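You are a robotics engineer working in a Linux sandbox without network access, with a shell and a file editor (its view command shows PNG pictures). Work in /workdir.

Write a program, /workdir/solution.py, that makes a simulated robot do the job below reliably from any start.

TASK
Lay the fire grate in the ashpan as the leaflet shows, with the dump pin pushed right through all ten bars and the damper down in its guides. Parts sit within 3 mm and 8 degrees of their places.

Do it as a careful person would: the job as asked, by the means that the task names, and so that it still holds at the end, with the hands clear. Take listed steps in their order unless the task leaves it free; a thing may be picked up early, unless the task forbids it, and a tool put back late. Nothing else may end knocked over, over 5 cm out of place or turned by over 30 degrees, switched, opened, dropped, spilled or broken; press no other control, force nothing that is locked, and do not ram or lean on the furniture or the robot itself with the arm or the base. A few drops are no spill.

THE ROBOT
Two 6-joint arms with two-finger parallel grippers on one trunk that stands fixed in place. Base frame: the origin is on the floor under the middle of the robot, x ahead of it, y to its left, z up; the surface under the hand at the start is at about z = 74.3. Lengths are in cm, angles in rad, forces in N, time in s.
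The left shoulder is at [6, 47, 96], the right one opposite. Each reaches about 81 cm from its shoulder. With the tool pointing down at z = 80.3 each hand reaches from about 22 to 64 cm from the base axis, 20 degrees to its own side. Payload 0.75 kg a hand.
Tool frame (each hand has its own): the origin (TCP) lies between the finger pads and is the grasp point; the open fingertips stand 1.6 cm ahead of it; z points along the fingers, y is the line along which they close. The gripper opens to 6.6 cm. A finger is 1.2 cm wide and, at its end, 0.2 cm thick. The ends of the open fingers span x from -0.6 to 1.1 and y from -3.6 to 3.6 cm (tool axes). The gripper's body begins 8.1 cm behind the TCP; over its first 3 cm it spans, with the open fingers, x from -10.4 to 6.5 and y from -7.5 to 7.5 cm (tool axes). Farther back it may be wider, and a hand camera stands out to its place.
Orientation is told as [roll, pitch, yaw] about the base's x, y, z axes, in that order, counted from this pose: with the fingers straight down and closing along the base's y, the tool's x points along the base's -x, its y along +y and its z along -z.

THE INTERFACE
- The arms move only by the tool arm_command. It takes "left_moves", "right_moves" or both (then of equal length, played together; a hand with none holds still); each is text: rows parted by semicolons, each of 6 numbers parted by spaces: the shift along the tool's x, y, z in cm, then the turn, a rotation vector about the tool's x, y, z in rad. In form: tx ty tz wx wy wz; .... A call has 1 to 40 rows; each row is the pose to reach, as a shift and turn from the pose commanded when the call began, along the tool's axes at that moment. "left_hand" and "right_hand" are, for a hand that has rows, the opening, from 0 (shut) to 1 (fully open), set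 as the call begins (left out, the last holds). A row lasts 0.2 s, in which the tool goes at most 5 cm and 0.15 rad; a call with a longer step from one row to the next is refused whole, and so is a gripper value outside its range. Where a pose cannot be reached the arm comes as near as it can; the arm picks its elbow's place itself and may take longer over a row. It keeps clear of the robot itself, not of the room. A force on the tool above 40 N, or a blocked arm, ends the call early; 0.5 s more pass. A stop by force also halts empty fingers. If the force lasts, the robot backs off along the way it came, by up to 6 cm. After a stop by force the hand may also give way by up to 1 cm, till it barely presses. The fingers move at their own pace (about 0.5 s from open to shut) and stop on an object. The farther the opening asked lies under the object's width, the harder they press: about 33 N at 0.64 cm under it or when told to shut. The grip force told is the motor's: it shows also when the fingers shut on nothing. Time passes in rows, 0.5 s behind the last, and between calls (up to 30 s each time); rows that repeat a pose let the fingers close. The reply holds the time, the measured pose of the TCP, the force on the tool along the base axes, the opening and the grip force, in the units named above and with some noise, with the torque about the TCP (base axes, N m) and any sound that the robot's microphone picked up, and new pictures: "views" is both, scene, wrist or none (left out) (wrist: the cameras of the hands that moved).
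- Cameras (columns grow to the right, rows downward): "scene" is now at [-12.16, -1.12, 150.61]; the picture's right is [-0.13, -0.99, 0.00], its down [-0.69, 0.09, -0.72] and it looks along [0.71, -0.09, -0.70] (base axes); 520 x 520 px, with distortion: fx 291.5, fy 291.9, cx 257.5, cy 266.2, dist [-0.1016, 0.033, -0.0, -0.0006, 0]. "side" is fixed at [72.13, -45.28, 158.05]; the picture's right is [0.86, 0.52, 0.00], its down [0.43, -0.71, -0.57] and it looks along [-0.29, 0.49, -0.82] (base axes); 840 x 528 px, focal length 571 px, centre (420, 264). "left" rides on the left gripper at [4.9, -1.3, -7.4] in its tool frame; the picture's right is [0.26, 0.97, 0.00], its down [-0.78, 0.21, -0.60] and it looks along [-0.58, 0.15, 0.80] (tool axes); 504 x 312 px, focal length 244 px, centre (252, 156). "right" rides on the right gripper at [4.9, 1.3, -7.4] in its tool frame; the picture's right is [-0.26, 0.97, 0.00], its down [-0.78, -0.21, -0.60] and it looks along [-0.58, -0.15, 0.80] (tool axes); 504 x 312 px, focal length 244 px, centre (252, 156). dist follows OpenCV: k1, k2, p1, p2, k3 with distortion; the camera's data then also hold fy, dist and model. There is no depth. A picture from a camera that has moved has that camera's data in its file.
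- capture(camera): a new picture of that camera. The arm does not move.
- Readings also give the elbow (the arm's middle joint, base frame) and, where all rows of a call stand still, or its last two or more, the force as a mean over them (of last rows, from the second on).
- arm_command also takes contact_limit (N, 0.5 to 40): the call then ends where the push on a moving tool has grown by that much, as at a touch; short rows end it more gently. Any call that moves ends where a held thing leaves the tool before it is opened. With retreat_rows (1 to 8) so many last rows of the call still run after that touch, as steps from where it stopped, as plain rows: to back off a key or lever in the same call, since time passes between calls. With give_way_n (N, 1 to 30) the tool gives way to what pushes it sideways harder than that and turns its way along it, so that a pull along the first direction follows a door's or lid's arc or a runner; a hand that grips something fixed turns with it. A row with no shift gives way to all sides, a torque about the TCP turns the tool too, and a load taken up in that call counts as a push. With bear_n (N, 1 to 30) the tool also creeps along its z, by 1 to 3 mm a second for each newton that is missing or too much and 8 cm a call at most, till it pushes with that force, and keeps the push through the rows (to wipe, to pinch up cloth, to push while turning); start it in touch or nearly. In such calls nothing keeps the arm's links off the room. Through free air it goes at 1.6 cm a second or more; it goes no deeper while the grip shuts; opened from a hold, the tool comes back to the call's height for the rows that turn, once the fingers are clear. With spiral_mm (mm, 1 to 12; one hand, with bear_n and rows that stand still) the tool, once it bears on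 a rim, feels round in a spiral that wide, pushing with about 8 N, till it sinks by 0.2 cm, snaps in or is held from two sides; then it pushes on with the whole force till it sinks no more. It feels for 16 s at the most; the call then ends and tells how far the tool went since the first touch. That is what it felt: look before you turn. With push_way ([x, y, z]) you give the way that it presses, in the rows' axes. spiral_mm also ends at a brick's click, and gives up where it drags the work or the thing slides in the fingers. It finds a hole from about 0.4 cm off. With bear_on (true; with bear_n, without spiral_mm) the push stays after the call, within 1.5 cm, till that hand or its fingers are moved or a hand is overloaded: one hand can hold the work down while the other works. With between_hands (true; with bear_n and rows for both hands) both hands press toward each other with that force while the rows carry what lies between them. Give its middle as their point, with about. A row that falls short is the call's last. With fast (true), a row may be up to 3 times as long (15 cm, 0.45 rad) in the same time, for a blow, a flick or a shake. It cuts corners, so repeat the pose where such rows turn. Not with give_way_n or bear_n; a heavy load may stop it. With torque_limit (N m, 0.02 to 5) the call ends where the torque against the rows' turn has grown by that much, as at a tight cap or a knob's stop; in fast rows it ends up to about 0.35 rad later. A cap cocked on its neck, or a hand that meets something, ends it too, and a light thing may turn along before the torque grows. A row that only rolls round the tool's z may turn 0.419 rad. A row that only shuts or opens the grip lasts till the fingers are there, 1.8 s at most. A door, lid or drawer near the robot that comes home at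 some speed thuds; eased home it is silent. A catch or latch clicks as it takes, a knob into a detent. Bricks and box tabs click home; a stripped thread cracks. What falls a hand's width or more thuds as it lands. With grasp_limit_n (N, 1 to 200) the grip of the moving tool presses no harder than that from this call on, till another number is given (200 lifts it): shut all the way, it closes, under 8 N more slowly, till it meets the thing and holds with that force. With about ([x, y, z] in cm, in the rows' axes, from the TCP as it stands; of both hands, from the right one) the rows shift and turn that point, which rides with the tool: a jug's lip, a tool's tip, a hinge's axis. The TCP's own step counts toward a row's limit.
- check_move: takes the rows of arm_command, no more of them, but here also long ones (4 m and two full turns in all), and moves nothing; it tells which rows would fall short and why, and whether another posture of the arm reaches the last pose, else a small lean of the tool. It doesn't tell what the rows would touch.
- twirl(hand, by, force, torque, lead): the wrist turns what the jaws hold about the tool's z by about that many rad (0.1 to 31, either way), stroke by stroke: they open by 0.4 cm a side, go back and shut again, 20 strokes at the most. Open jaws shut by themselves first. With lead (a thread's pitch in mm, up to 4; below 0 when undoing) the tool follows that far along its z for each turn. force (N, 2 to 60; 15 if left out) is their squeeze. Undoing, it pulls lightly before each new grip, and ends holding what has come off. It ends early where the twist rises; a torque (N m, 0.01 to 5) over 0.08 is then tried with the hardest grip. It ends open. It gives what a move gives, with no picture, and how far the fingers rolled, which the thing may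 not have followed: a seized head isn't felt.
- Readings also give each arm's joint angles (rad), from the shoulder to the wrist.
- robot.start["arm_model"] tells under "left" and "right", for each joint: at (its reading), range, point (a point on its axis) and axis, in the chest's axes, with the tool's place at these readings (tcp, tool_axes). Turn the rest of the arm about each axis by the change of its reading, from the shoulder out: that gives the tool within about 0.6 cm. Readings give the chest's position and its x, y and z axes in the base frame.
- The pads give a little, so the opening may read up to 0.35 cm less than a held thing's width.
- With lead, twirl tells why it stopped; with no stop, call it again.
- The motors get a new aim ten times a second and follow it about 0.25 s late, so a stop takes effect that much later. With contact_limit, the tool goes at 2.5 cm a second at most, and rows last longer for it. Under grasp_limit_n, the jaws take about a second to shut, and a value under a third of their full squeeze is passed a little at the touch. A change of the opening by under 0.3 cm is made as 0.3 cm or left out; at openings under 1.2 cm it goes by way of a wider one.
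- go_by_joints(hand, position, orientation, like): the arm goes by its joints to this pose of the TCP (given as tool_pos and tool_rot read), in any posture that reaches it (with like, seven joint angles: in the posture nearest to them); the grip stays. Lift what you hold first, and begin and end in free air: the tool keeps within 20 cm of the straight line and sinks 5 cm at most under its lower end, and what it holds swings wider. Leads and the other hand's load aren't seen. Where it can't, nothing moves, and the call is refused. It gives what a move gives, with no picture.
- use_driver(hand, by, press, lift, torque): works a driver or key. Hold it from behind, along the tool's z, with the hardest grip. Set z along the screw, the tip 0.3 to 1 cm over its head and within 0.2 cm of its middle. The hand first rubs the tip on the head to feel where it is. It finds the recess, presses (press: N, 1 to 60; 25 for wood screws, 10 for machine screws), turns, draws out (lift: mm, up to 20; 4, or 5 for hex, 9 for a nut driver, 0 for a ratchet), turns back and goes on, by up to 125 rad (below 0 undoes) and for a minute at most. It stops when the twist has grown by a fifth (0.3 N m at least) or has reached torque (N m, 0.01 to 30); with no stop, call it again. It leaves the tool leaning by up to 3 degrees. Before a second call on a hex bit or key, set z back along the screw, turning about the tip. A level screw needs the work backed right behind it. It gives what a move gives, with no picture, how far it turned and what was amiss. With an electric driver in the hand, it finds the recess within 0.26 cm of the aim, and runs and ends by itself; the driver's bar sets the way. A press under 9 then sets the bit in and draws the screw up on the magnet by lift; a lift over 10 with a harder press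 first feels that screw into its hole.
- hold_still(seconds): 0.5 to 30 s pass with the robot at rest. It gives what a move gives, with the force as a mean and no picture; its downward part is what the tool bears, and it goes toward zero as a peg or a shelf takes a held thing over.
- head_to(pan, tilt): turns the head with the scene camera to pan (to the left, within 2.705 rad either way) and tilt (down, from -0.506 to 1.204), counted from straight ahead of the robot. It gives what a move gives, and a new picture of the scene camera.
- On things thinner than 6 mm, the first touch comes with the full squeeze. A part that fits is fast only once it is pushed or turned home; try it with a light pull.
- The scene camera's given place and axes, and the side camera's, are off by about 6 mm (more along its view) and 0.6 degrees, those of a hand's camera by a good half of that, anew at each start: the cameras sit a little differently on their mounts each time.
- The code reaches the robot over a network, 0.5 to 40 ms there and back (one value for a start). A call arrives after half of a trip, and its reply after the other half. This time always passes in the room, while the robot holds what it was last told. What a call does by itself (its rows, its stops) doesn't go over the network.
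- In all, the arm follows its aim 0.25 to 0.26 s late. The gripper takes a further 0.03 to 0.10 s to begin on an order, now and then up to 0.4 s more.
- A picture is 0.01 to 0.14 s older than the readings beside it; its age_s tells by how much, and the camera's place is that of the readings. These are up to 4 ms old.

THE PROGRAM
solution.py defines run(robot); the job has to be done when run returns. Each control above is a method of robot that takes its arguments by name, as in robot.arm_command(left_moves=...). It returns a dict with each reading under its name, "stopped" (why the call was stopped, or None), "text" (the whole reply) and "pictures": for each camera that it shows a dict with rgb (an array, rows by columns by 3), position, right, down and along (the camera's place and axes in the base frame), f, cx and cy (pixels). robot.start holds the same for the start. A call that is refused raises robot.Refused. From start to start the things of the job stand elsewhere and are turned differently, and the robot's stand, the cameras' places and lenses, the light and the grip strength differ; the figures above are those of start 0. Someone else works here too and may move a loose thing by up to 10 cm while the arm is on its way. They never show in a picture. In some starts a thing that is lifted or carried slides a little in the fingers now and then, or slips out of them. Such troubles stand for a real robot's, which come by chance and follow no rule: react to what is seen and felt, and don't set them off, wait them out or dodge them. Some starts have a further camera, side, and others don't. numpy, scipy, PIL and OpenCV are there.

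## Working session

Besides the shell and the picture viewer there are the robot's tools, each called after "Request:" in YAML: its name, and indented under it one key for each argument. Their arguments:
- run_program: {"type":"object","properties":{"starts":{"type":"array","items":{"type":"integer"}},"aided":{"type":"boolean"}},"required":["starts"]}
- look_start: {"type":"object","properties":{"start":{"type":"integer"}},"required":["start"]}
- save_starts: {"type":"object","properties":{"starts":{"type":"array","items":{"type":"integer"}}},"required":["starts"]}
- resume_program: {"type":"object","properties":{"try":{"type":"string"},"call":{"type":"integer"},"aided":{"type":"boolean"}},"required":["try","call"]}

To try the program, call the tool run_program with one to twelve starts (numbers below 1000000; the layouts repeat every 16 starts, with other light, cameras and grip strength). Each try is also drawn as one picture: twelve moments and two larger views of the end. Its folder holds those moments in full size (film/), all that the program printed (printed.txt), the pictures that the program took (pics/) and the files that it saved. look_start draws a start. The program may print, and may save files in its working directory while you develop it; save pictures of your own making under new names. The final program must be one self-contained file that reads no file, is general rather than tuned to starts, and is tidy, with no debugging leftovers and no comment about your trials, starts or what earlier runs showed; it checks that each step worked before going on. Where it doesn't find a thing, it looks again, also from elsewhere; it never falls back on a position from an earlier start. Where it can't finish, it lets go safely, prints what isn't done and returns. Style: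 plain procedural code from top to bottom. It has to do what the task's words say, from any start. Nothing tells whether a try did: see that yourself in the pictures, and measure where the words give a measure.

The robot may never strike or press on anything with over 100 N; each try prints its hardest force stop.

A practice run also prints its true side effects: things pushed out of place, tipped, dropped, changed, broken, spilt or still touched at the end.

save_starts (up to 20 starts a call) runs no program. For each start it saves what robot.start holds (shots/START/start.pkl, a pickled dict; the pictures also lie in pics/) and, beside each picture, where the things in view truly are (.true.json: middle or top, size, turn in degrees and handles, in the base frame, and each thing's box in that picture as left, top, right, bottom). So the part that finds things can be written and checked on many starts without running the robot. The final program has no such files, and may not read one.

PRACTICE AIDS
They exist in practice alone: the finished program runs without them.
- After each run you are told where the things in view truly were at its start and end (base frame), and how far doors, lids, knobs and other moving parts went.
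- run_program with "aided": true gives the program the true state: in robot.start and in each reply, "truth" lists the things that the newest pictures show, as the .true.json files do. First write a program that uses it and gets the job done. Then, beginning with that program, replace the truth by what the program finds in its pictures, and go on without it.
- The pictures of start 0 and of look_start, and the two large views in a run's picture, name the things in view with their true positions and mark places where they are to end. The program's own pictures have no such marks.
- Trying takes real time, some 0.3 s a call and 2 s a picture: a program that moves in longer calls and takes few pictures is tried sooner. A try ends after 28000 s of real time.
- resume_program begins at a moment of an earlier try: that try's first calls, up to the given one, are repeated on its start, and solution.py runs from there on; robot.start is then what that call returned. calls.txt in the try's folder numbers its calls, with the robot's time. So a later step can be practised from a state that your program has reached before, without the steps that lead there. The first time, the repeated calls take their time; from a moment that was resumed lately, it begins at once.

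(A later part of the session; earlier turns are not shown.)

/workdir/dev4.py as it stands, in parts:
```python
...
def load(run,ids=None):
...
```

```bash
cd /workdir && cat src/f_clear.py src/c_arms.py; cat devtail.py; cat tmp/r1.py tmp/r2.py; cat resume.py
```

```text
# ---------------------------------------------------------------- keeping clear

CARRIED = spread((0.3, 0.01, 0.3), (0.005, 0.05, 0.005))  # how a part may slide between the pads


def distance_to(shape, points, reach):
    """The points' least distance from the shape (below 0 inside it), or reach if that is less."""
    margin = max(reach, 0)
    points = points[(np.abs(points - shape.middle) < shape.half + margin).all(1)]
    point, which = np.nonzero(((points[:, None] > shape.low - margin)
                               & (points[:, None] < shape.high + margin)).all(2))
    planes = shape.planes[which]
    beyond = np.einsum("ijk,ik->ij", planes[..., :3], points[point]) + planes[..., 3]
    return beyond.max(1).min(initial=reach)


def gap(these, those, reach):
    """The least distance between two lists of bodies, or reach if that is less."""
    def bounds(bodies):
        return (np.array([apply(place, shape.middle) for shape, place in bodies]),
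                np.array([np.abs(place[:3, :3]) @ shape.half for shape, place in bodies]))

    (here, this_half), (there, that_half) = bounds(these), bounds(those)
    apart = (np.abs(here[:, None] - there) - this_half[:, None] - that_half).max(2)
    for i, j in np.argwhere(apart < reach):
        (this, this_place), (that, that_place) = these[i], those[j]
        relative = inverse(that_place) @ this_place
        reach = distance_to(that, apply(relative, this.dots), reach)
        reach = distance_to(this, apply(inverse(relative), that.dots), reach)
    return reach


def obstacles(job, without=None):
    """Everything that stands still, but for one part."""
    return ([(shape, np.eye(4)) for shape in (SHAPES["board"], GROUND, SURROUNDINGS)]
            + [(STAND, inverse(job.board))]
            + [(t.shape, place_of(job, t)) for t in located(job)
               if t is not without and t.on not in job.arms])


def load_of(job, arm):
    return next((thing for thing in job.things if thing.on is arm), None)


def laden_bodies(job, arm, joints):
    load = load_of(job, arm)
    return arm_bodies(arm, joints) + (
        [(load.shape, tool_pose(arm, joints) @ own_pose(load))] if load else [])


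def joint_path(arm, stops):
    """Rows of at most about 2.5 cm and 0.1 rad through these joint angles."""
    path = []
    for start, end in zip(stops, stops[1:]):
        poses = [forward(arm, joints)[0] for joints in np.linspace(start, end, 7)]
        count = max(rows_for(6 * between(a, b), 2.5) for a, b in zip(poses, poses[1:]))
        path += list(np.linspace(start, end, count + 1)[1:]) if (start != end).any() else []
    return path


def lifted(joints, angle):
    """The arm swung up at its shoulder, the hand's lean kept as far as the wrist allows."""
    return joints + angle * np.array([0, -1, 0, 0, np.cos(joints[3]) * (joints[4] < 1.7), 0])


def departures(start, end):
    """The ways to set out. In a stretched arm the friction of shoulder and elbow, turning against
    each other, reads as the force limit. So it had better swing up first and bend after."""
    bend = min(end[2], 0.9) - start[2]
    if bend < 0.05:
        return [[start]]
    up = lifted(start, 0.6 * bend)
    return [[start, up, up + bend * np.array([0, 0.05, 1, 0, -np.cos(up[3]), 0])], [start]]


def route(job, arm, end):
    """A clear path to these joint angles, over the top if need be, or None."""
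    start, partner = arm.joints, other(job, arm)
    around = obstacles(job) + laden_bodies(job, partner, partner.joints)
    rooms = [0.7 * max(gap(laden_bodies(job, arm, joints), around, 2), 0.1) - 0.25
             for joints in (start, end)]

    def clear(joints):
        need = min(margin, *(room + 4 * np.linalg.norm(joints - stop)
                             for room, stop in zip(rooms, (start, end))))
        return gap(laden_bodies(job, arm, joints), around, need) >= need

    swings = sorted(product((0, 0.04, 0.09, 0.16, 0.28), repeat=2), key=sum)
    for first, margin in product(departures(start, end), (2.0, 1.0)):
        ways = [[lifted(first[-1], up), lifted(end, down)] for up, down in swings]
        ways += [[lifted(first[-1], up), (start + end + bulge * parked(arm)) / (2 + bulge),
                  lifted(end, up)] for bulge in (1, 3, 20) for up in (0, 0.09, 0.2)]
        for stops in ways:
            path = joint_path(arm, [*first, *stops, end])
            if all(map(clear, path[2::3])) and all(map(clear, path)):
                return path
    return None


def parked(arm):
    return backward(arm, pose((21, 7 * arm.side, 6), FINGERS_DOWN))


def go_to(job, arm, end, opening=None):
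    """Travel to these joint angles. False if there is no way or the arm was stopped."""
    partner = other(job, arm)
    arm.opening = opening or arm.opening
    path = route(job, arm, end)
    crowded = gap(laden_bodies(job, arm, end), arm_bodies(partner), 2) < 2
    if (path is None or crowded) and not load_of(job, partner):
        follow(job, partner, route(job, partner, parked(partner)) or [])
        path = route(job, arm, end)
    arrived = path is not None and follow(job, arm, path, opening)
    if load_of(job, arm):
        loosen(job, load_of(job, arm), CARRIED)
    return arrived


def travel(job, arm, goal, opening=None):
    return go_to(job, arm, joints_for(arm, goal), opening)


def park(job, arm):
    return np.abs(arm.joints - parked(arm)).max() < 0.1 or go_to(job, arm, parked(arm))


def vantage(arm, target, wish, distance, around, room=2.5):
    """A clear pose from which the hand's camera sees the target, looking about along wish."""
    sight = unit(TIP + 0.5 * X - arm.mount[:3, 3])
    choices = []
    for yaw, pitch, roll in product(np.arange(-12, 12) * np.pi / 12, np.arange(-2, 5) * 0.25,
                                    (-0.5, -0.25, 0, 0.25, 0.5)):
        axes = turn(Z * yaw) @ turn(-Y * pitch) @ turn(X * roll) @ FINGERS_DOWN
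        astray = np.linalg.norm(axes @ sight - unit(np.array(wish, float)))
        if astray < 0.9:
            tool = pose(target - axes @ (sight * distance + arm.mount[:3, 3]), axes)
            cost = 3 * astray + 0.5 * abs(roll) + 0.2 * abs(yaw) + strain(arm, tool)
            choices.append((cost, len(choices), tool))
    for cost, _, tool in sorted(choices):
        if cost < np.inf and gap(hand_bodies(arm, tool, FULL_OPENING), around, room) >= room:
            return tool
    return None


def look_at(job, arm, target, wish, distance, around=(), room=2.5):
    """Bring the open hand's camera to see the target. Gives the picture, or None."""
    partner = other(job, arm)
    around = [*around, *obstacles(job), *laden_bodies(job, partner, partner.joints)]
    tool = vantage(arm, np.array(target, float), wish, distance, around, room)
    if tool is None or not travel(job, arm, tool, FULL_OPENING):
        return None
    return snap(job, arm)


# ---------------------------------------------------------------- the arms

FULL_OPENING = 6.6
UPPER_ARM, UPPER_ARM_BEND = np.hypot(30, 6), np.arctan2(6, 30)
FOREARM_LENGTH, HAND_LENGTH = 30.0, 20.0
JOINTS = [0, 1, 3, 4, 5, 6]  # the readings that belong to real joints
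FINGERS_DOWN = np.diag([-1.0, 1, -1])

# An arm's errors in the filter: joint offsets, the shoulder's place, the camera's place on the
# wrist, and a small rest that fades as the arm moves on.
BEND, SHOULDER, LENS, REST = (slice(k, k + 6) for k in (0, 6, 12, 18))
REST_SPREAD = spread(0.06, 0.0025)
SCATTER = np.array([0.8, 1.5, 2, 2, 2, 2]) * 1e-3  # how far a joint misses a small step


def forward(arm, joints):
    """The read tool pose in the shoulder's frame, each joint's twist, and the forearm's pose."""
    ways = [arm.side * Z, Y, Y, arm.side * Z, Y, arm.side * Z]
    links = [(0, 0, 0), (6, 0, 30), (0, 0, FOREARM_LENGTH), (0, 0, 0), (0, 0, 0),
             (0, 0, HAND_LENGTH)]
    frame, frames, columns = np.eye(4), [], []
    for angle, way, link in zip(joints, ways, links):
        axis = frame[:3, :3] @ way
        columns.append(np.r_[np.cross(frame[:3, 3], axis), axis])
        frame = frame @ turned(way * angle) @ pose(link)
        frames.append(frame)
    return frame, np.array(columns).T, frames[2]


def backward(arm, tool):
    """The joint angles for a tool pose in the shoulder's frame, the arm stretched if too far."""
    wrist = tool[:3, 3] - tool[:3, 2] * HAND_LENGTH
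    heading = np.arctan2(wrist[1], wrist[0])
    elbow = np.arccos(np.clip((wrist @ wrist - UPPER_ARM ** 2 - FOREARM_LENGTH ** 2)
                              / (2 * UPPER_ARM * FOREARM_LENGTH), -1, 1))
    lean = np.arctan2(np.hypot(*wrist[:2]), wrist[2]) - np.arctan2(
        FOREARM_LENGTH * np.sin(elbow), UPPER_ARM + FOREARM_LENGTH * np.cos(elbow))
    left = (turn(Z * heading) @ turn(Y * (lean + elbow))).T @ tool[:3, :3]
    return np.array([arm.side * heading, lean - UPPER_ARM_BEND, elbow + UPPER_ARM_BEND,
                     arm.side * np.arctan2(left[1, 2], left[0, 2]),
                     np.arccos(np.clip(left[2, 2], -1, 1)),
                     arm.side * np.arctan2(left[2, 1], -left[2, 0])])


def wrist_frames(arm, joints):
    """The arm's shoulder and the frame that carries its camera, as they truly stand."""
    shoulder = nudged(arm.shoulder, arm.errors[SHOULDER])
    carrier = shoulder @ forward(arm, joints + arm.errors[BEND])[0]
    return shoulder, nudged(carrier, arm.errors[REST])


def camera_pose(arm, joints):
    return wrist_frames(arm, joints)[1] @ nudged(arm.mount, arm.errors[LENS])


def tool_pose(arm, joints=None):
    return camera_pose(arm, arm.joints if joints is None else joints) @ inverse(arm.mount)


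def joints_for(arm, tool):
    """The readings at which the tool truly stands at this pose."""
    carrier = tool @ arm.mount @ inverse(nudged(arm.mount, arm.errors[LENS]))
    shoulder = nudged(arm.shoulder, arm.errors[SHOULDER])
    return backward(arm, inverse(shoulder) @ nudged(carrier, -arm.errors[REST])) - arm.errors[BEND]


def error_twists(arm, joints):
    """How each of the arm's errors moves its hand."""
    shoulder, carrier = wrist_frames(arm, joints)
    by_joint = forward(arm, joints + arm.errors[BEND])[1]
    return np.hstack([twists(shoulder[:3, 3], shoulder[:3, :3]) @ by_joint, twists(shoulder[:3, 3]),
                      twists(apply(carrier, arm.mount[:3, 3]), carrier[:3, :3]),
                      twists(carrier[:3, 3])])


def strain(arm, tool):
    """0 for a comfortable pose, growing toward the arm's limits, inf beyond them."""
    joints = joints_for(arm, tool)
    stretch = np.minimum(joints, joints + arm.errors[BEND])[2] - UPPER_ARM_BEND
    margins = np.minimum(joints - arm.limits[:, 0], arm.limits[:, 1] - joints)
    room = (margins * (1, 4, 1, 1, 1, 1)).min()
    if stretch < 0.3 or room < 0.12 or joints[4] < 0.2 or abs(joints[3]) > 2.6:
        return np.inf
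    return max(0, 0.72 - stretch) * 6 + max(0, 0.45 - joints[4]) * 3 + max(0, 0.3 - room) * 3


def friction_band(arm):
    """How far each joint's command can change before the joint turns round."""
    reach = np.hypot(*forward(arm, arm.joints)[0][:2, 3])
    return np.array([4, 0.75 * reach, 14, 6, 8, 7]) * 1e-3


def take_readings(job, reply):
    for arm in job.arms:
        axes = Rotation.from_euler("xyz", reply[arm.name + "_tool_rot"]).as_matrix() @ FINGERS_DOWN
        arm.joints = backward(arm, pose(reply[arm.name + "_tool_pos"] - arm.root, axes))
        arm.opening = reply[arm.name + "_opening"]


def reset_command(job, arm):
    """Rows count from the commanded pose, so command one that is known. Needs free air."""
    arm.trail = np.array([-2, -4, -10, -7, -9, -1]) * 1e-3 - friction_band(arm) * (0, 1, 0, 0, 0, 0)
    arm.command = arm.joints + arm.trail + friction_band(arm) / 2
    aim = forward(arm, arm.command)[0]
    angles = Rotation.from_matrix(aim[:3, :3] @ FINGERS_DOWN).as_euler("xyz")
    try:
        take_readings(job, job.robot.go_by_joints(
            hand=arm.name, position=(aim[:3, 3] + arm.root).tolist(), orientation=angles.tolist(),
            like=np.insert(arm.command, 2, 0).tolist()))
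        arm.adrift = False
    except job.robot.Refused:
        arm.adrift = True


def send(job, arm, commands, opening=None):
    """Play commanded joint angles as rows. Gives why the call was cut short, or None."""
    origin, rows = inverse(forward(arm, arm.command)[0]), []
    for last, command in zip([arm.command] + commands, commands):
        count = rows_for(0.8 * between(forward(arm, last)[0], forward(arm, command)[0]), 3.0)
        rows += [between(np.eye(4), origin @ forward(arm, joints)[0])
                 for joints in np.linspace(last, command, count + 1)[1:]]
    order = {arm.name + "_moves": "; ".join(" ".join(f"{v:.5f}" for v in row) for row in rows)}
    if opening is not None:
        order[arm.name + "_hand"] = float(np.clip(opening / FULL_OPENING, 0, 1))
    before = tool_pose(arm)
    try:
        reply = job.robot.arm_command(**order)
    except job.robot.Refused:
        return "refused"
    take_readings(job, reply)
    fade_rest(job, arm, between(before, tool_pose(arm)))
    stop = reply["stopped"] or next((key for key in reply if "out of reach" in key), None)
    arm.command = commands[-1]
    for each in job.arms if stop else ():
        each.command, each.adrift = each.joints + each.trail + friction_band(each) / 2, True
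    return stop


def follow(job, arm, path, opening=None):
    """Bring the readings along a path of joint angles, one a row. False if the arm was stopped.

    Friction holds a joint back, so its command has to lead it: by arm.trail while its angle
    falls, and by the friction band more while it grows. Every move measures that anew. In a
    stretched arm friction alone can read as the force limit, so there the move goes on, slowly
    at first. After any other stop the arm stays halted until it is freed.
    """
    stops, stop = 0, None
    while len(path) and not arm.halted:
        start, band, taken = arm.joints, friction_band(arm), 3 if stop else 20
        lead, last, way = arm.command - start, start, np.zeros(6)
        commands = []
        for joints in np.linspace(start, path[:taken][-1], 21)[1:] if stop else path[:taken]:
            going = np.abs(joints - last) > SCATTER * 0.7
            way = np.where(going, np.sign(joints - last), way)
            last = np.where(going, joints, last)
            commands.append(last + np.where(way == 0, lead, arm.trail + band * (way > 0)))
        stop = send(job, arm, commands + commands[-1:] * 2, opening)
        if stop:
            stops += 1
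            arm.halted = "force" not in stop or arm.joints[2] > 1.4 or stops > 11
            path = path[np.linalg.norm(path[:taken] - arm.joints, axis=1).argmin():]
            continue
        lead, band = arm.command - arm.joints, friction_band(arm)
        went = (arm.joints - start) * np.sign(last - start) > 3e-3
        slid = np.where(went & (way != 0), lead - band * (way > 0), arm.trail)
        arm.trail, path = np.clip(slid, lead - band, lead), path[taken:]
    return not arm.halted


def rows_for(step, pace):
    """How many rows a nudge takes, at about pace cm a row."""
    return int(np.ceil(max(np.linalg.norm(step[:3]) / pace, np.linalg.norm(step[3:]) / 0.1, 1)))


def glide(job, arm, goal, pace=0.5, opening=None):
    """Move the tool straight to the goal."""
    start = tool_pose(arm)
    step = between(start, goal)
    count = rows_for(step, pace)
    path = [joints_for(arm, nudged(start, step * (k + 1) / count)) for k in range(count)]
    return follow(job, arm, path, opening)


def miss(arm, goal, point=TIP):
    """The nudge, about a point of the tool's frame, that the tool still lacks."""
    return between(tool_pose(arm) @ pose(point), goal @ pose(point))


def settle(job, arm, goal, frame, tolerance, tries=6):
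    """Creep until a frame that rides on the tool stands at the goal, within tolerances along the
    goal's axes. Each step uses only the joints that will gain more than they scatter."""
    scale = np.kron(np.eye(2), goal[:3, :3].T) / np.array(tolerance)[:, None]
    for left in range(tries, -1, -1):
        here = tool_pose(arm) @ frame
        lack = scale @ between(here, goal)
        if np.abs(lack).max() < 1 or not left:
            break
        effect = scale @ twists(-here[:3, 3]) @ error_twists(arm, arm.joints)[:, BEND]
        ahead = arm.command - arm.joints - arm.trail
        best = np.inf, None
        for used in list(product((0, 1), repeat=6))[1:]:
            some = effect * used
            step = np.linalg.solve(some.T @ some + 400 * np.eye(6), some.T @ lack)
            slack = np.where(step > 0, friction_band(arm) - ahead, ahead).clip(0)
            scatter = SCATTER + slack * (0.2, 0.08, 0.25, 0.25, 0.3, 0.25)
            left_over = np.sum((lack - some @ step) ** 2) + np.sum((some * scatter) ** 2)
            best = min(best, (left_over, step), key=lambda pair: pair[0])
        count = int(np.ceil(np.abs(best[1]).max() / 0.03))
        if not follow(job, arm, [arm.joints + best[1] * (k + 1) / count for k in range(count)]):
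            return False
    return np.abs(lack).max() < 1.5


def relax(job, arm, trail):
    """Take back the lead that the command has built up against something in the way."""
    arm.trail = trail
    send(job, arm, [arm.joints + trail + friction_band(arm) / 2] * 3)


def set_opening(job, arm, opening):
    for _ in range(3):
        if not send(job, arm, [arm.command] * 4, opening):
            break




# ---- development wrapper
import pickle, time, traceback, inspect, base64, zlib
np.set_printoptions(precision=3, suppress=True, linewidth=220)
RESUME = None
_D = Record(log=[], trace=[], snaps={}, job=None, truth=[], kit=None, n=-1, views=[], moves=[], t0=time.process_time(), last=None, limit=1500, stress=0, stress_p=dict(bearer=0.3, bar=0.15, pin=0.3, damper=0.25))
def _freeze(job):
    def ref(o): return None if o is None else o.name
    skip = ('errors', 'shape', 'on', 'holds')
    return dict(errors=job.errors.copy(), covariance=job.covariance.astype(np.float32),
                rest={k: v for k, v in vars(job).items() if k in ('board', 'clutter')}, drift=job.board_drift[:48, :48].astype(np.float32) if hasattr(job, 'board_drift') else None,
                arms=[pickle.loads(pickle.dumps({k: v for k, v in vars(a).items() if k not in skip})) for a in job.arms],
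                things=[dict(pickle.loads(pickle.dumps({k: v for k, v in vars(t).items() if k not in skip})), on=ref(t.on)) for t in job.things])
def _thaw(state, robot=None):
    job = Record(robot=robot, dice=np.random.default_rng(0), errors=state['errors'].copy(), covariance=state['covariance'].astype(float) + 1e-10 * np.eye(len(state['errors'])), **state['rest'])
    job.arms = [Record(**a) for a in pickle.loads(pickle.dumps(state['arms']))]; job.things = [Record(**t) for t in pickle.loads(pickle.dumps(state['things']))]
    named = {o.name: o for o in job.arms + job.things}
    for o in job.arms + job.things: o.errors = job.errors[o.slot]
    for t in job.things: t.shape, t.on = SHAPES[t.kind], named.get(t.on)
    job.pan = job.things[0]; job.board_drift = 0 * job.covariance
    if state.get('drift') is not None: job.board_drift[:48, :48] = state['drift']
    for a in job.arms: vars(a).setdefault('halted', False)
    for t in job.things: vars(t).setdefault('credit', 0); vars(t).setdefault('failures', 0); vars(t).setdefault('missing', False); vars(t).setdefault('missed', [])
    return job
def _stack():
    f = inspect.currentframe(); out = []
    while f:
        n = f.f_code.co_name
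        if f.f_globals is globals() and n[0] not in '_<' and n not in ('run', 'send', 'snap', 'look', 'follow', 'call'): out.append(n)
        f = f.f_back
    return '/'.join(out[::-1][-3:])
def _say(*a): _D.trace.append(' '.join(map(str, (_D.n,) + a)))
def _tru(t, p):
    if _D.kit is None or not _D.truth: return ''
    name = {'bar': 'fire bar', 'bearer': 'notched bearer', 'pin': 'dump pin', 'damper': 'damper', 'pan': 'ashpan'}[t.kind]
    c = apply(p, t.shape.middle if t.kind in ('pan', 'damper') else np.zeros(3))
    C = [np.array(x['centre']) - _D.kit - c for x in _D.truth if x['name'] == name]
    return 'truth-est %s' % min(C, key=np.linalg.norm).round(2) if C else ''
def _wrap(robot):
    def method(name):
        def call(**kw):
            _D.n += 1
            if _D.n > _D.limit: raise SystemExit
            try:
                r = getattr(robot, name)(**kw)
            except robot.Refused as e:
                _D.log.append(dict(name=name, kw=kw, refused=str(e))); _say('REFUSED', name, str(e)); raise
            small = dict(r); small['pictures'] = {c: dict(p, rgb=cv2.imencode('.png', p['rgb'])[1]) for c, p in r.get('pictures', {}).items()}
            _D.log.append(dict(name=name, kw=kw, r=small)); _D.last = r
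            if r.get('truth'): _D.truth = r['truth']
            if r.get('stopped') or r.get('sound'): _say('EVENT', name, r.get('stopped'), r.get('sound'))
            return r
        return call
    B = [x for x in robot.start.get('truth', []) if x['name'] == 'grate kit board']
    if B: _D.kit = np.r_[B[0]['centre'][:2], 75.5]
    return Record(start=robot.start, Refused=robot.Refused, **{n: method(n) for n in ('arm_command', 'capture', 'head_to', 'go_by_joints', 'hold_still', 'check_move')})
def _patch():
    G = globals(); _nj, _fo, _so, _sn, _ab = new_job, follow, set_opening, snap, absorb
    def _new_job(robot): _D.job = _nj(robot); return _D.job
    def _follow(job, arm, path, *a, **k):
        j0, c0 = arm.joints, arm.command
        load = load_of(job, arm); where = _stack()
        if _D.stress and load and len(path) > 3 and (where.endswith('lift/glide') or where.startswith('carry')) and _D.rng.random() < _D.stress_p.get(load.kind, 0):
            _D.stress -= 1; n = _D.rng.integers(len(path) * 2 // 3, len(path) + 1) if 'lift' in where else _D.rng.integers(1, len(path))
            _fo(job, arm, path[:n]); _so(job, arm, arm.opening + 1.2); _so(job, arm, 0); arm.halted = True
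            print('STRESS', load.name, where, place_of(job, load)[:3, 3]); _say('STRESS', load.name); return False
        ok = _fo(job, arm, path, *a, **k); r = _D.last
        if not len(path): return ok
        _D.moves.append(dict(arm=arm.name, j0=j0, c0=c0, j1=arm.joints, c1=arm.command, path=np.array(path), ok=ok, load=getattr(load_of(job, arm), 'kind', None), where=_stack()))
        _say(arm.name[0], _stack(), len(path), 'tip', apply(tool_pose(arm), TIP).round(2), 'miss', miss(arm, tool_pose(arm, path[-1]))[:3].round(2), ((path[-1] - arm.joints) * 1e3).round().astype(int), 'o', arm.opening, 't', r['t'], '' if ok else ('STOP', [v for k, v in r.items() if 'reach' in k]))
        return ok
    def _set_opening(job, arm, o, *a, **k):
        ok = _so(job, arm, o, *a, **k)
        _say(arm.name[0], _stack(), 'open', round(o, 2), '->', arm.opening, 'force', _D.last[arm.name + '_finger_force'])
        return ok
    def _snap(job, arm, *a):
        v = _sn(job, arm, *a); v.n = _D.n; return v
    def _absorb(job, views):
        state = _freeze(job); B = [tool_pose(v.arm) for v in views]; P = [place_of(job, t) for t in job.things]; H = {t.name: own_pose(t) for t in job.things if t.on in job.arms}
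        res = _ab(job, views); first = len(_D.views)
        for view in views:
            _D.views.append(dict(n=view.n, at=_D.n, arm=view.arm.name, state=state, group=list(range(first, first + len(views))), pixels=None, met=None, after=job.errors.copy(), joints=view.arm.joints))
        _say(''.join(v.arm.name[0] for v in views), _stack(), 'LOOK', views[0].n, '#%d' % first, '' if all(v.taken for v in views) else 'NOT TAKEN', *[miss(v.arm, b)[:3].round(2) * -1 for v, b in zip(views, B)],
             ' '.join('%s%s:%d/%d' % ('!' if t.share < SEEN else '', t.name.split()[1], t.share * 100, t.shown) for t in job.things if t.shown >= 20))
        for t, old in zip(job.things, P):
            p = place_of(job, t)
            if t.name in H: _say('      held', t.name, 'at', between(np.eye(4), p), 'change', between(H[t.name], own_pose(t)), _tru(t, p))
            elif not t.lost and np.linalg.norm(between(old, p) * (1, 1, 1, 6, 6, 6)) > 0.08 and t.shown >= 20: _say('      moved', t.name, 'to', between(np.eye(4), p), _tru(t, p))
        return res
    G.update(new_job=_new_job, follow=_follow, set_opening=_set_opening, snap=_snap, absorb=_absorb)
    def marked(name, show=False):
        f = G[name]
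        def _g(job, *a, **k):
            what = [getattr(x, 'name', x) for x in a if isinstance(x, (Record, str)) and (isinstance(x, str) or hasattr(x, 'name'))]
            if name == 'lay':
                p = a[2]; what += ['seat', a[1][:3, 3].round(1), p.pick.arm.name, '->', p.put.arm.name, 'cost', round(p.cost, 1)]
            mark(job, name, *what); n0 = _D.n
            r = f(job, *a, **k)
            _say('RESULT', name, *what[:1], r if isinstance(r, (bool, np.bool_)) or r is None else '')
            if show == 'always' or show and not r:
                extra = []
                if name == 'search' and r: extra = [between(np.eye(4), place_of(job, a[0])).round(2), _tru(a[0], place_of(job, a[0]))]
                print(n0, _D.n, name, *what[:1], bool(r), *extra)
            return r
        G[name] = _g
    for name, show in dict(take_stock=False, lay=True, lift=True, set_down='always', rescue='always', survey=True, search='always', hand_over='always', wind_up=False).items(): marked(name, show)
    _bp = best_pose
    def _best_pose(job, views, thing, centre, guesses):
        fit = _bp(job, views, thing, centre, guesses)
        _say('FIT', thing.name, [v.n for v in views], np.round(centre, 1), *((round(fit.score), fit.shown, round(fit.gap, 2), between(np.eye(4), fit.place), _tru(thing, fit.place)) if fit else (None,)))
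        return fit
    G['best_pose'] = _best_pose
def mark(job, *text):
    _D.snaps[_D.n] = _freeze(job); _say('MARK', *text, 'cpu', round(time.process_time() - _D.t0))
_run = run
def run(robot):
    _patch(); _D.rng = np.random.default_rng(int(abs(robot.start['left_tool_pos'][0]) * 100))
    try:
        if RESUME:
            _D.n, state, _D.kit = pickle.loads(zlib.decompress(base64.b64decode(RESUME))); _D.log = [None] * (_D.n + 1)
            kit = _D.kit; w = _wrap(robot); _D.kit = kit; _D.job = _thaw(state, w); _D.last = robot.start; resumed(_D.job)
        else:
            _run(_wrap(robot))
    except (Exception, SystemExit):
        print(traceback.format_exc())
    if _D.job: mark(_D.job, 'end')
    print('calls', _D.n, 'cpu', round(time.process_time() - _D.t0), 't', _D.last and _D.last.get('t'))
    open('trace.txt', 'w').write('\n'.join(_D.trace) + '\n')
    pickle.dump(dict(start=robot.start, log=_D.log, views=_D.views, snaps=_D.snaps, kit=_D.kit, moves=_D.moves), open('log.pkl', 'wb'))
def resumed(job):
    _D.limit = _D.n + 200
    thing = job.things[2]; plan = plan_for(job, thing, SEATS['bearer'][1]); arm, grip = plan.pick.arm, plan.pick.grip
    print(grip.tool[:3, 2], apply(grip.tool, TIP))
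    def rel(tag):
        loosen(job, thing, SLIPPED if thing.on else ON_THE_BOARD); absorb(job, [snap(job, arm)])
        h = inverse(place_of(job, thing)) @ tool_pose(arm)
        print('  ', tag, 'tip', apply(h, TIP).round(2), 'lean', round(np.degrees(np.arcsin(h[0, 2])), 1), 'o', arm.opening)
    travel(job, arm, backed(tool_on(job, thing, grip), 3), grip.opening)
    for sink in (0, 0.35, 0, 0.35, 0.6):
        print('sink', sink)
        for back in (1.4, 0):
            spot(job, [arm], thing, ON_THE_BOARD, True); goal = backed(tool_on(job, thing, grip), back)
            glide(job, arm, goal); settle(job, arm, goal @ pose(TIP), pose(TIP), (0.12 + 0.1 * back, 0.12, 0.12 + 0.2 * back, 0.03, 0.05, 0.02))
        if sink:
            set_opening(job, arm, grip.width + 0.3); glide(job, arm, raised(tool_pose(arm), -sink))
        rel('open')
        set_opening(job, arm, 0); arm.grip = grip; set_place(job, thing, place_of(job, thing), arm, JUST_GRASPED); rel('shut')
        low = tool_pose(arm); glide(job, arm, raised(low, 1.0)); rel('up')
        job.robot.hold_still(seconds=6); rel('later')
        glide(job, arm, raised(low, 0.25))
        set_opening(job, arm, grip.opening); set_place(job, thing, HOLDERS['bearer'][1], None, ON_THE_BOARD); glide(job, arm, backed(tool_pose(arm), 3))

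_run0 = run
def run(robot):
    _D.limit = 190
    start = dict(robot.start); start['pictures'] = {n: robot.capture(camera=n)['pictures'][n] for n in ('left', 'right')}
    _run0(Record(start=start, Refused=robot.Refused, **{n: getattr(robot, n) for n in ('arm_command', 'capture', 'head_to', 'go_by_joints', 'hold_still', 'check_move')}))
# dev: resume.py RUN CALL file-with-def-resumed : builds solution.py that goes on from that mark
import sys,pickle,zlib,base64,os
os.system('./build.sh')
D=pickle.load(open(f'runs/{sys.argv[1]}/log.pkl','rb')); n=int(sys.argv[2])
blob=base64.b64encode(zlib.compress(pickle.dumps((n,D['snaps'][n],D['kit'])))).decode()
s=open('solution.py').read().replace('RESUME = None','RESUME = "%s"'%blob)+'\n'+open(sys.argv[3]).read()
open('solution.py','w').write(s)
```

```bash
cd /workdir && ls runs | tail -20 && ls runs/046_start91 runs/045_start91 2>/dev/null; grep -n "MARK\|RESULT\|EVENT" runs/046_start91/trace.txt | head -80; python - <<'E'
import pickle
D=pickle.load(open('runs/046_start91/log.pkl','rb'))
print(sorted(D['snaps']))
E
head -c 1500 runs/046_start91/calls.txt; grep -n "^15[0-9]" runs/046_start91/calls.txt | cut -c1-150;  grep -n "^31[0-9]" runs/046_start91/calls.txt | cut -c1-150
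```

```text
042_start85
042_start86
042_start99
043_start100
043_start115
043_start87
043_start88
043_start89
043_start90
043_start91
043_start92
043_start93
043_start94
043_start95
043_start96
044_start91
045_start91
046_start91
047_start91
048_start91
runs/045_start91:
calls.txt
film.png
log.pkl
printed.txt
solution.py
trace.txt

runs/046_start91:
calls.txt
film.png
log.pkl
printed.txt
solution.py
trace.txt
3:4 MARK survey right cpu 1
24:14 RESULT survey right True
26:15 MARK survey left cpu 9
47:25 RESULT survey left True
49:26 MARK take_stock cpu 17
50:26 MARK search bearer 1 cpu 17
67:45 RESULT search bearer 1 True
68:45 MARK search bearer 2 cpu 41
79:55 RESULT search bearer 2 True
80:55 MARK search damper 14 cpu 57
97:70 RESULT search damper 14 True
98:70 RESULT take_stock None
99:70 MARK rescue bearer cpu 82
111:82 RESULT rescue bearer True
112:82 MARK take_stock cpu 88
113:82 MARK search bearer 2 cpu 88
130:105 RESULT search bearer 2 True
131:105 RESULT take_stock None
132:105 MARK rescue bearer cpu 112
139:112 MARK lift bearer 2 cpu 114
143:114 RESULT lift bearer 2 True
144:114 RESULT rescue bearer True
145:114 MARK take_stock cpu 115
147:115 RESULT take_stock None
148:115 MARK set_down bearer 2 cpu 117
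153:119 RESULT set_down bearer 2 True
154:119 MARK take_stock cpu 120
155:119 MARK search bearer 2 cpu 120
172:142 RESULT search bearer 2 True
173:142 RESULT take_stock None
174:142 MARK rescue bearer cpu 146
184:152 MARK lift bearer 2 cpu 148
188:154 RESULT lift bearer 2 True
189:154 RESULT rescue bearer True
190:154 MARK take_stock cpu 148
192:155 RESULT take_stock None
193:155 MARK lay bearer 2 seat [-4.   0.   4.1] left -> right cost 8.5 cpu 150
194:155 MARK hand_over bearer 2 cpu 150
196:157 EVENT arm_command stopped in row 6 (left hand): the force on the tool passed its limit at 40 N (the readings are from after the stop); the commanded pose is now the measured one None
212:171 EVENT arm_command stopped in row 2 (right hand): the held thing left the tool; the commanded pose is now the measured one None
214:173 EVENT arm_command stopped in row 9 (left hand): the force on the tool passed its limit at 40 N (the readings are from after the stop) (hand on the other arm); the commanded pose is now the measured one None
216:173 RESULT hand_over bearer 2 False
217:173 RESULT lay bearer 2 False
218:173 MARK take_stock cpu 152
219:174 EVENT arm_command stopped in row 4 (right hand): the force on the tool passed its limit at 40 N (the readings are from after the stop) (hand on the other arm); the commanded pose is now the measured one None
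222:177 EVENT arm_command stopped in row 2 (left hand): the force on the tool passed its limit at 40 N (the readings are from after the stop) (hand on the other arm); the commanded pose is now the measured one None
224:178 MARK search bearer 2 cpu 153
253:178 RESULT search bearer 2 False
254:178 RESULT take_stock None
255:178 MARK rescue bearer cpu 159
256:178 RESULT rescue bearer False
257:178 MARK take_stock cpu 159
259:180 EVENT arm_command stopped in row 3 (right hand): the force on the tool passed its limit at 40 N (the readings are from after the stop) (hand on the other arm); the commanded pose is now the measured one None
262:183 EVENT arm_command stopped in row 3 (left hand): the force on the tool passed its limit at 40 N (the readings are from after the stop) (hand on the other arm); the commanded pose is now the measured one None
264:184 MARK search bearer 2 cpu 159
293:184 RESULT search bearer 2 False
294:184 RESULT take_stock None
295:184 MARK rescue bearer cpu 165
296:184 RESULT rescue bearer False
297:184 MARK take_stock cpu 165
299:186 EVENT arm_command stopped in row 3 (right hand): the force on the tool passed its limit at 40 N (the readings are from after the stop) (hand on the other arm); the commanded pose is now the measured one None
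302:189 EVENT arm_command stopped in row 3 (left hand): the force on the tool passed its limit at 40 N (the readings are from after the stop) (hand on the other arm); the commanded pose is now the measured one None
303:190 EVENT arm_command stopped in row 15 (left hand): the force on the tool passed its limit at 40 N (the readings are from after the stop) (hand on the other arm); the commanded pose is now the measured one None
305:191 MARK end cpu 165
[4, 15, 26, 45, 55, 70, 82, 105, 112, 114, 115, 119, 142, 152, 154, 155, 173, 178, 184, 191]
1 1.2 s head_to
2 2.3 s go_by_joints
3 3.0 s go_by_joints
4 6.4 s arm_command
5 10.3 s arm_command
6 13.6 s arm_command
7 13.6 s capture
8 17.9 s arm_command
9 18.0 s capture
10 20.7 s arm_command
11 20.7 s capture
12 24.0 s arm_command
13 24.0 s capture
14 26.7 s arm_command
15 26.7 s capture
16 38.0 s arm_command
17 42.3 s arm_command
18 42.3 s capture
19 46.7 s arm_command
20 46.7 s capture
21 49.4 s arm_command
22 49.4 s capture
23 52.6 s arm_command
24 52.6 s capture
25 55.3 s arm_command
26 55.3 s capture
27 65.3 s arm_command
28 70.2 s arm_command
29 70.2 s capture
30 75.7 s arm_command
31 77.0 s arm_command
32 77.0 s capture
33 80.8 s arm_command
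34 80.8 s capture
35 84.8 s arm_command
36 84.8 s capture
37 100.3 s arm_command
38 100.3 s capture
39 104.0 s arm_command
40 104.1 s capture
41 107.3 s arm_command
42 107.4 s capture
43 131.6 s arm_command
44 132.7 s arm_command
45 132.8 s capture
46 135.0 s arm_command
47 135.0 s capture
48 137.2 s arm_command
49 138.8 s arm_command
50 141.1 s arm_command
51 141.1 s capture
52 144.5 s arm_command
53 149.1 s arm_command
54 149.2 s capture
55 149.2 s capture
56 151.6 s arm_command
57 152.8 s arm_command
58 153.9 s arm_command
59 155.1 s arm_command
60 156.2 s arm_command
61 157.4 s arm_command
62 158.6 s arm_command
63 158.6 s capture
64 158.6 s capture
65 160.5 s arm_command
66 161.7 s arm_command
67 162.8 s arm_command
68 164.0 s arm_command
69 165.1 s arm_command
70 165.2 s capture
71 165.2 s capture
72 168.2 s arm_command150:150 429.0 s arm_command
151:151 429.0 s capture
152:152 434.5 s arm_command
153:153 435.8 s arm_command
154:154 435.8 s capture
155:155 441.3 s arm_command
156:156 442.6 s arm_command
157:157 442.6 s capture
158:158 454.1 s arm_command
159:159 454.2 s capture
310:310 961.9 s arm_command
311:311 963.1 s arm_command
312:312 963.1 s capture
313:313 965.2 s arm_command
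314:314 966.4 s arm_command
315:315 967.5 s arm_command
316:316 969.0 s arm_command
317:317 973.0 s arm_command
318:318 973.0 s capture
319:319 976.3 s arm_command
```

```bash
cd /workdir && sed -n 312,345p runs/046_start91/calls.txt; sed -n 184,222p runs/046_start91/trace.txt | cut -c1-260
```

```text
312 963.1 s capture
313 965.2 s arm_command
314 966.4 s arm_command
315 967.5 s arm_command
316 969.0 s arm_command
317 973.0 s arm_command
318 973.0 s capture
319 976.3 s arm_command
320 983.0 s arm_command
321 984.7 s arm_command
322 989.7 s arm_command
323 995.0 s arm_command
324 998.4 s arm_command
325 998.4 s capture
326 1003.9 s arm_command
327 1003.9 s capture
328 1006.5 s arm_command
329 1006.5 s capture
330 1008.5 s arm_command
331 1008.6 s capture
332 1010.6 s arm_command
333 1011.8 s arm_command
334 1013.3 s arm_command
335 1014.8 s arm_command
336 1016.1 s arm_command
337 1018.3 s arm_command
338 1019.7 s arm_command
339 1020.5 s go_by_joints
340 1023.4 s arm_command
341 1024.4 s arm_command
342 1025.2 s go_by_joints
343 1034.4 s arm_command
344 1035.3 s arm_command
345 1036.1 s go_by_joints
152 MARK lift bearer 2 cpu 148
153 l rescue/lift/glide 14 tip [11.37 14.67  8.26] miss [ 0.04 -0.13  0.08] [ 2 -2  5 -6 -9  8] o 4.05 t 973.0 
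154 l lift/holding/spot LOOK 154 #69  [-0.03  0.02  0.01] 2:62/374
154       held bearer 2 at [ 9.631 14.697  8.139  2.183 -0.014  2.259] change [-0.043  0.01   0.122  0.006 -0.024  0.005] 
154 RESULT lift bearer 2 True
154 RESULT rescue bearer True
154 MARK take_stock cpu 148
155 l take_stock/free_arm/glide 10 tip [11.31 14.77 13.23] miss [ 0.04 -0.08  0.04] [  1  17 -34   1  20 -10] o 4.05 t 976.3 
155 RESULT take_stock None
155 MARK lay bearer 2 seat [-4.   0.   4.1] left -> right cost 8.5 cpu 150
155 MARK hand_over bearer 2 cpu 150
156 r hand_over/park/go_to 19 tip [-24.74 -34.9   25.22] miss [ 0.26  0.13 -0.36] [  0  16   0   2 -10  -1] o 6.56 t 983.0 
157 EVENT arm_command stopped in row 6 (left hand): the force on the tool passed its limit at 40 N (the readings are from after the stop); the commanded pose is now the measured one None
160 l carry/travel/go_to 36 tip [-4.25  1.65 13.37] miss [ 0.07 -0.02 -0.07] [  2   1  -5 -19  -6  30] o 4.05 t 998.4 
161 l hand_over/holding/spot LOOK 161 #70  [-0.   -0.    0.02] 0:88/78 1:85/56 2:70/380
161       held bearer 2 at [-4.016  3.233 12.539  0.652 -1.027  1.52 ] change [ 0.101  0.005 -0.029  0.001 -0.045  0.002] 
162 r grasp/travel/go_to 20 tip [-8.26 -2.53 15.15] miss [-0.11  0.36  0.61] [ 7 -8 -4  3  0 -3] o 4.66 t 1003.9 
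163 r hand_over/grasp/spot LOOK 163 #71  [-0.04  0.01 -0.01] 0:90/251 1:82/57 2:85/228 3:98/52 9:100/24 13:94/36
163       held bearer 2 at [-4.096  3.3   12.684  0.661 -1.035  1.52 ] change [ 0.006 -0.002 -0.033 -0.001  0.012  0.   ] 
164 r hand_over/grasp/glide 6 tip [-7.96  0.26 13.95] miss [ 0.04 -0.07  0.1 ] [-6  1 -4 -4 14  2] o 4.66 t 1006.5 
165 r hand_over/grasp/spot LOOK 165 #72  [-0.03 -0.01  0.  ] 0:90/249 1:92/28 2:84/285 9:100/38 13:96/30
165       held bearer 2 at [-4.12   3.297 12.754  0.664 -1.04   1.521] change [-0.002 -0.001  0.001 -0.001  0.005  0.   ] 
166 r hand_over/grasp/glide 3 tip [-7.68  1.51 13.15] miss [ 0.01 -0.07 -0.  ] [-1 -1  2  0  0  3] o 4.66 t 1008.5 
167 r hand_over/grasp/spot LOOK 167 #73  [ 0.02 -0.01 -0.01] 0:86/195 2:82/270 9:100/40 10:84/32 13:82/34
167       held bearer 2 at [-4.126  3.286 12.805  0.666 -1.043  1.522] change [-0.004  0.001  0.004 -0.     0.003  0.001] 
168 r hand_over/grasp/glide 3 tip [-7.6   2.43 12.3 ] miss [0.15 0.09 0.06] [ 1  1 -5 -2 -6  2] o 4.66 t 1010.6 
169 r hand_over/grasp/settle 1 tip [-7.45  2.52 12.32] miss [ 0.02 -0.04  0.09] [-2 -2  1  4  2 -6] o 4.66 t 1011.8 
170 r lay/hand_over/grasp open 0 -> 4.08 force 32.3
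171 EVENT arm_command stopped in row 2 (right hand): the held thing left the tool; the commanded pose is now the measured one None
172 l assemble/lay/hand_over open 4.67 -> 4.66 force 0.9
173 EVENT arm_command stopped in row 9 (left hand): the force on the tool passed its limit at 40 N (the readings are from after the stop) (hand on the other arm); the commanded pose is now the measured one None
173 l lay/hand_over/glide 11 tip [-6.69  3.6  14.63] miss [1.24 2.84 2.5 ] [-57 -78  52 -16  28 -16] o 4.62 t 1018.3 ('STOP', [])
173 RESULT hand_over bearer 2 False
173 RESULT lay bearer 2 False
173 MARK take_stock cpu 152
174 EVENT arm_command stopped in row 4 (right hand): the force on the tool passed its limit at 40 N (the readings are from after the stop) (hand on the other arm); the commanded pose is now the measured one None
174 r free_arm/park/go_to 22 tip [-10.05   3.05  14.08] miss [-14.45 -37.84  10.77] [ -384  -934   416 -1323   830  -654] o 0.37 t 1019.7 ('STOP', [])
176 l take_stock/free_arm/glide 10 tip [-8.13  2.72 16.44] miss [ 0.35 -0.43  3.89] [ -1 -51 -18  10   5  17] o 4.66 t 1023.4 
177 EVENT arm_command stopped in row 2 (left hand): the force on the tool passed its limit at 40 N (the readings are from after the stop) (hand on the other arm); the commanded pose is now the measured one None
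```

```bash
cd /workdir && ls -lt tmp/*.py | head -40; ls *.py; ls shots | head -30; find runs -name log.pkl -size +1k | head -30
```

```text
-rw-r--r-- 1 agent agent 114702 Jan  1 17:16 tmp/all.py
-rw-r--r-- 1 agent agent   1521 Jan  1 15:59 tmp/r1.py
-rw-r--r-- 1 agent agent    341 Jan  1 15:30 tmp/r2.py
-rw-r--r-- 1 agent agent   4205 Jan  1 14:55 tmp/e1.py
-rw-r--r-- 1 agent agent 112685 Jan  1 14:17 tmp/final_043.py
-rw-r--r-- 1 agent agent    856 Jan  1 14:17 tmp/chk.py
-rw-r--r-- 1 agent agent    558 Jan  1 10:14 tmp/q1.py
-rw-r--r-- 1 agent agent  16346 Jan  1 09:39 tmp/e7.py
-rw-r--r-- 1 agent agent   2350 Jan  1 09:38 tmp/e6.py
-rw-r--r-- 1 agent agent    800 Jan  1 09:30 tmp/e5.py
-rw-r--r-- 1 agent agent    591 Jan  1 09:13 tmp/e4.py
-rw-r--r-- 1 agent agent   6693 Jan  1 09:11 tmp/e3.py
-rw-r--r-- 1 agent agent   2236 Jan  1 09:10 tmp/p1.py
-rw-r--r-- 1 agent agent   3724 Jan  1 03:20 tmp/e2.py
-rw-r--r-- 1 agent agent    564 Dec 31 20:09 tmp/a.py
-rw-r--r-- 1 agent agent  61130 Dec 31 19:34 tmp/replayed.py
cov.py
cov2.py
crop.py
dev1.py
dev10.py
dev2.py
dev3.py
dev4.py
dev5.py
dev6.py
dev7.py
dev8.py
dev9.py
dev_math.py
devfit.py
devmodel.py
devtail.py
drop.py
dropeval.py
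ed.py
kin.py
lib.py
mont.py
mont2.py
prog2.py
prog3.py
prog4.py
prog5.py
resume.py
rp.py
solution.py
st1.py
sv.py
t1.py
t2.py
t3.py
t4.py
t5.py
t6.py
t7.py
t8.py
t9.py
ta.py
tb.py
tf.py
tg.py
th.py
u1.py
u2.py
u3.py
u4.py
u5.py
up.py
v1.py
v2.py
w1.py
w2.py
w3.py
w4.py
w5.py
x1.py
x2.py
x3.py
x4.py
x5.py
x6.py
x7.py
y1.py
y2.py
y3.py
y4.py
y5.py
y6.py
y7.py
y8.py
0
1
10
11
12
13
14
15
16
17
18
19
2
20
21
22
23
24
25
26
27
28
29
3
30
31
4
5
6
7
runs/031_start52/log.pkl
runs/012_start10/log.pkl
runs/045_start91/log.pkl
runs/010_start13/log.pkl
runs/005_start4/log.pkl
runs/041_start70/log.pkl
runs/009_start13/log.pkl
runs/005_start14/log.pkl
runs/005_start1/log.pkl
runs/013_start10/log.pkl
runs/048_start91/log.pkl
runs/005_start7/log.pkl
runs/016_start13/log.pkl
runs/005_start9/log.pkl
runs/037_start52/log.pkl
runs/012_start13/log.pkl
runs/008_start13/log.pkl
runs/007_start10/log.pkl
runs/005_start6/log.pkl
runs/005_start8/log.pkl
runs/027_start13/log.pkl
runs/035_start52/log.pkl
runs/011_start13/log.pkl
runs/040_start67/log.pkl
runs/039_start70/log.pkl
runs/033_start52/log.pkl
runs/032_start52/log.pkl
runs/047_start91/log.pkl
runs/015_start13/log.pkl
runs/005_start29/log.pkl
```

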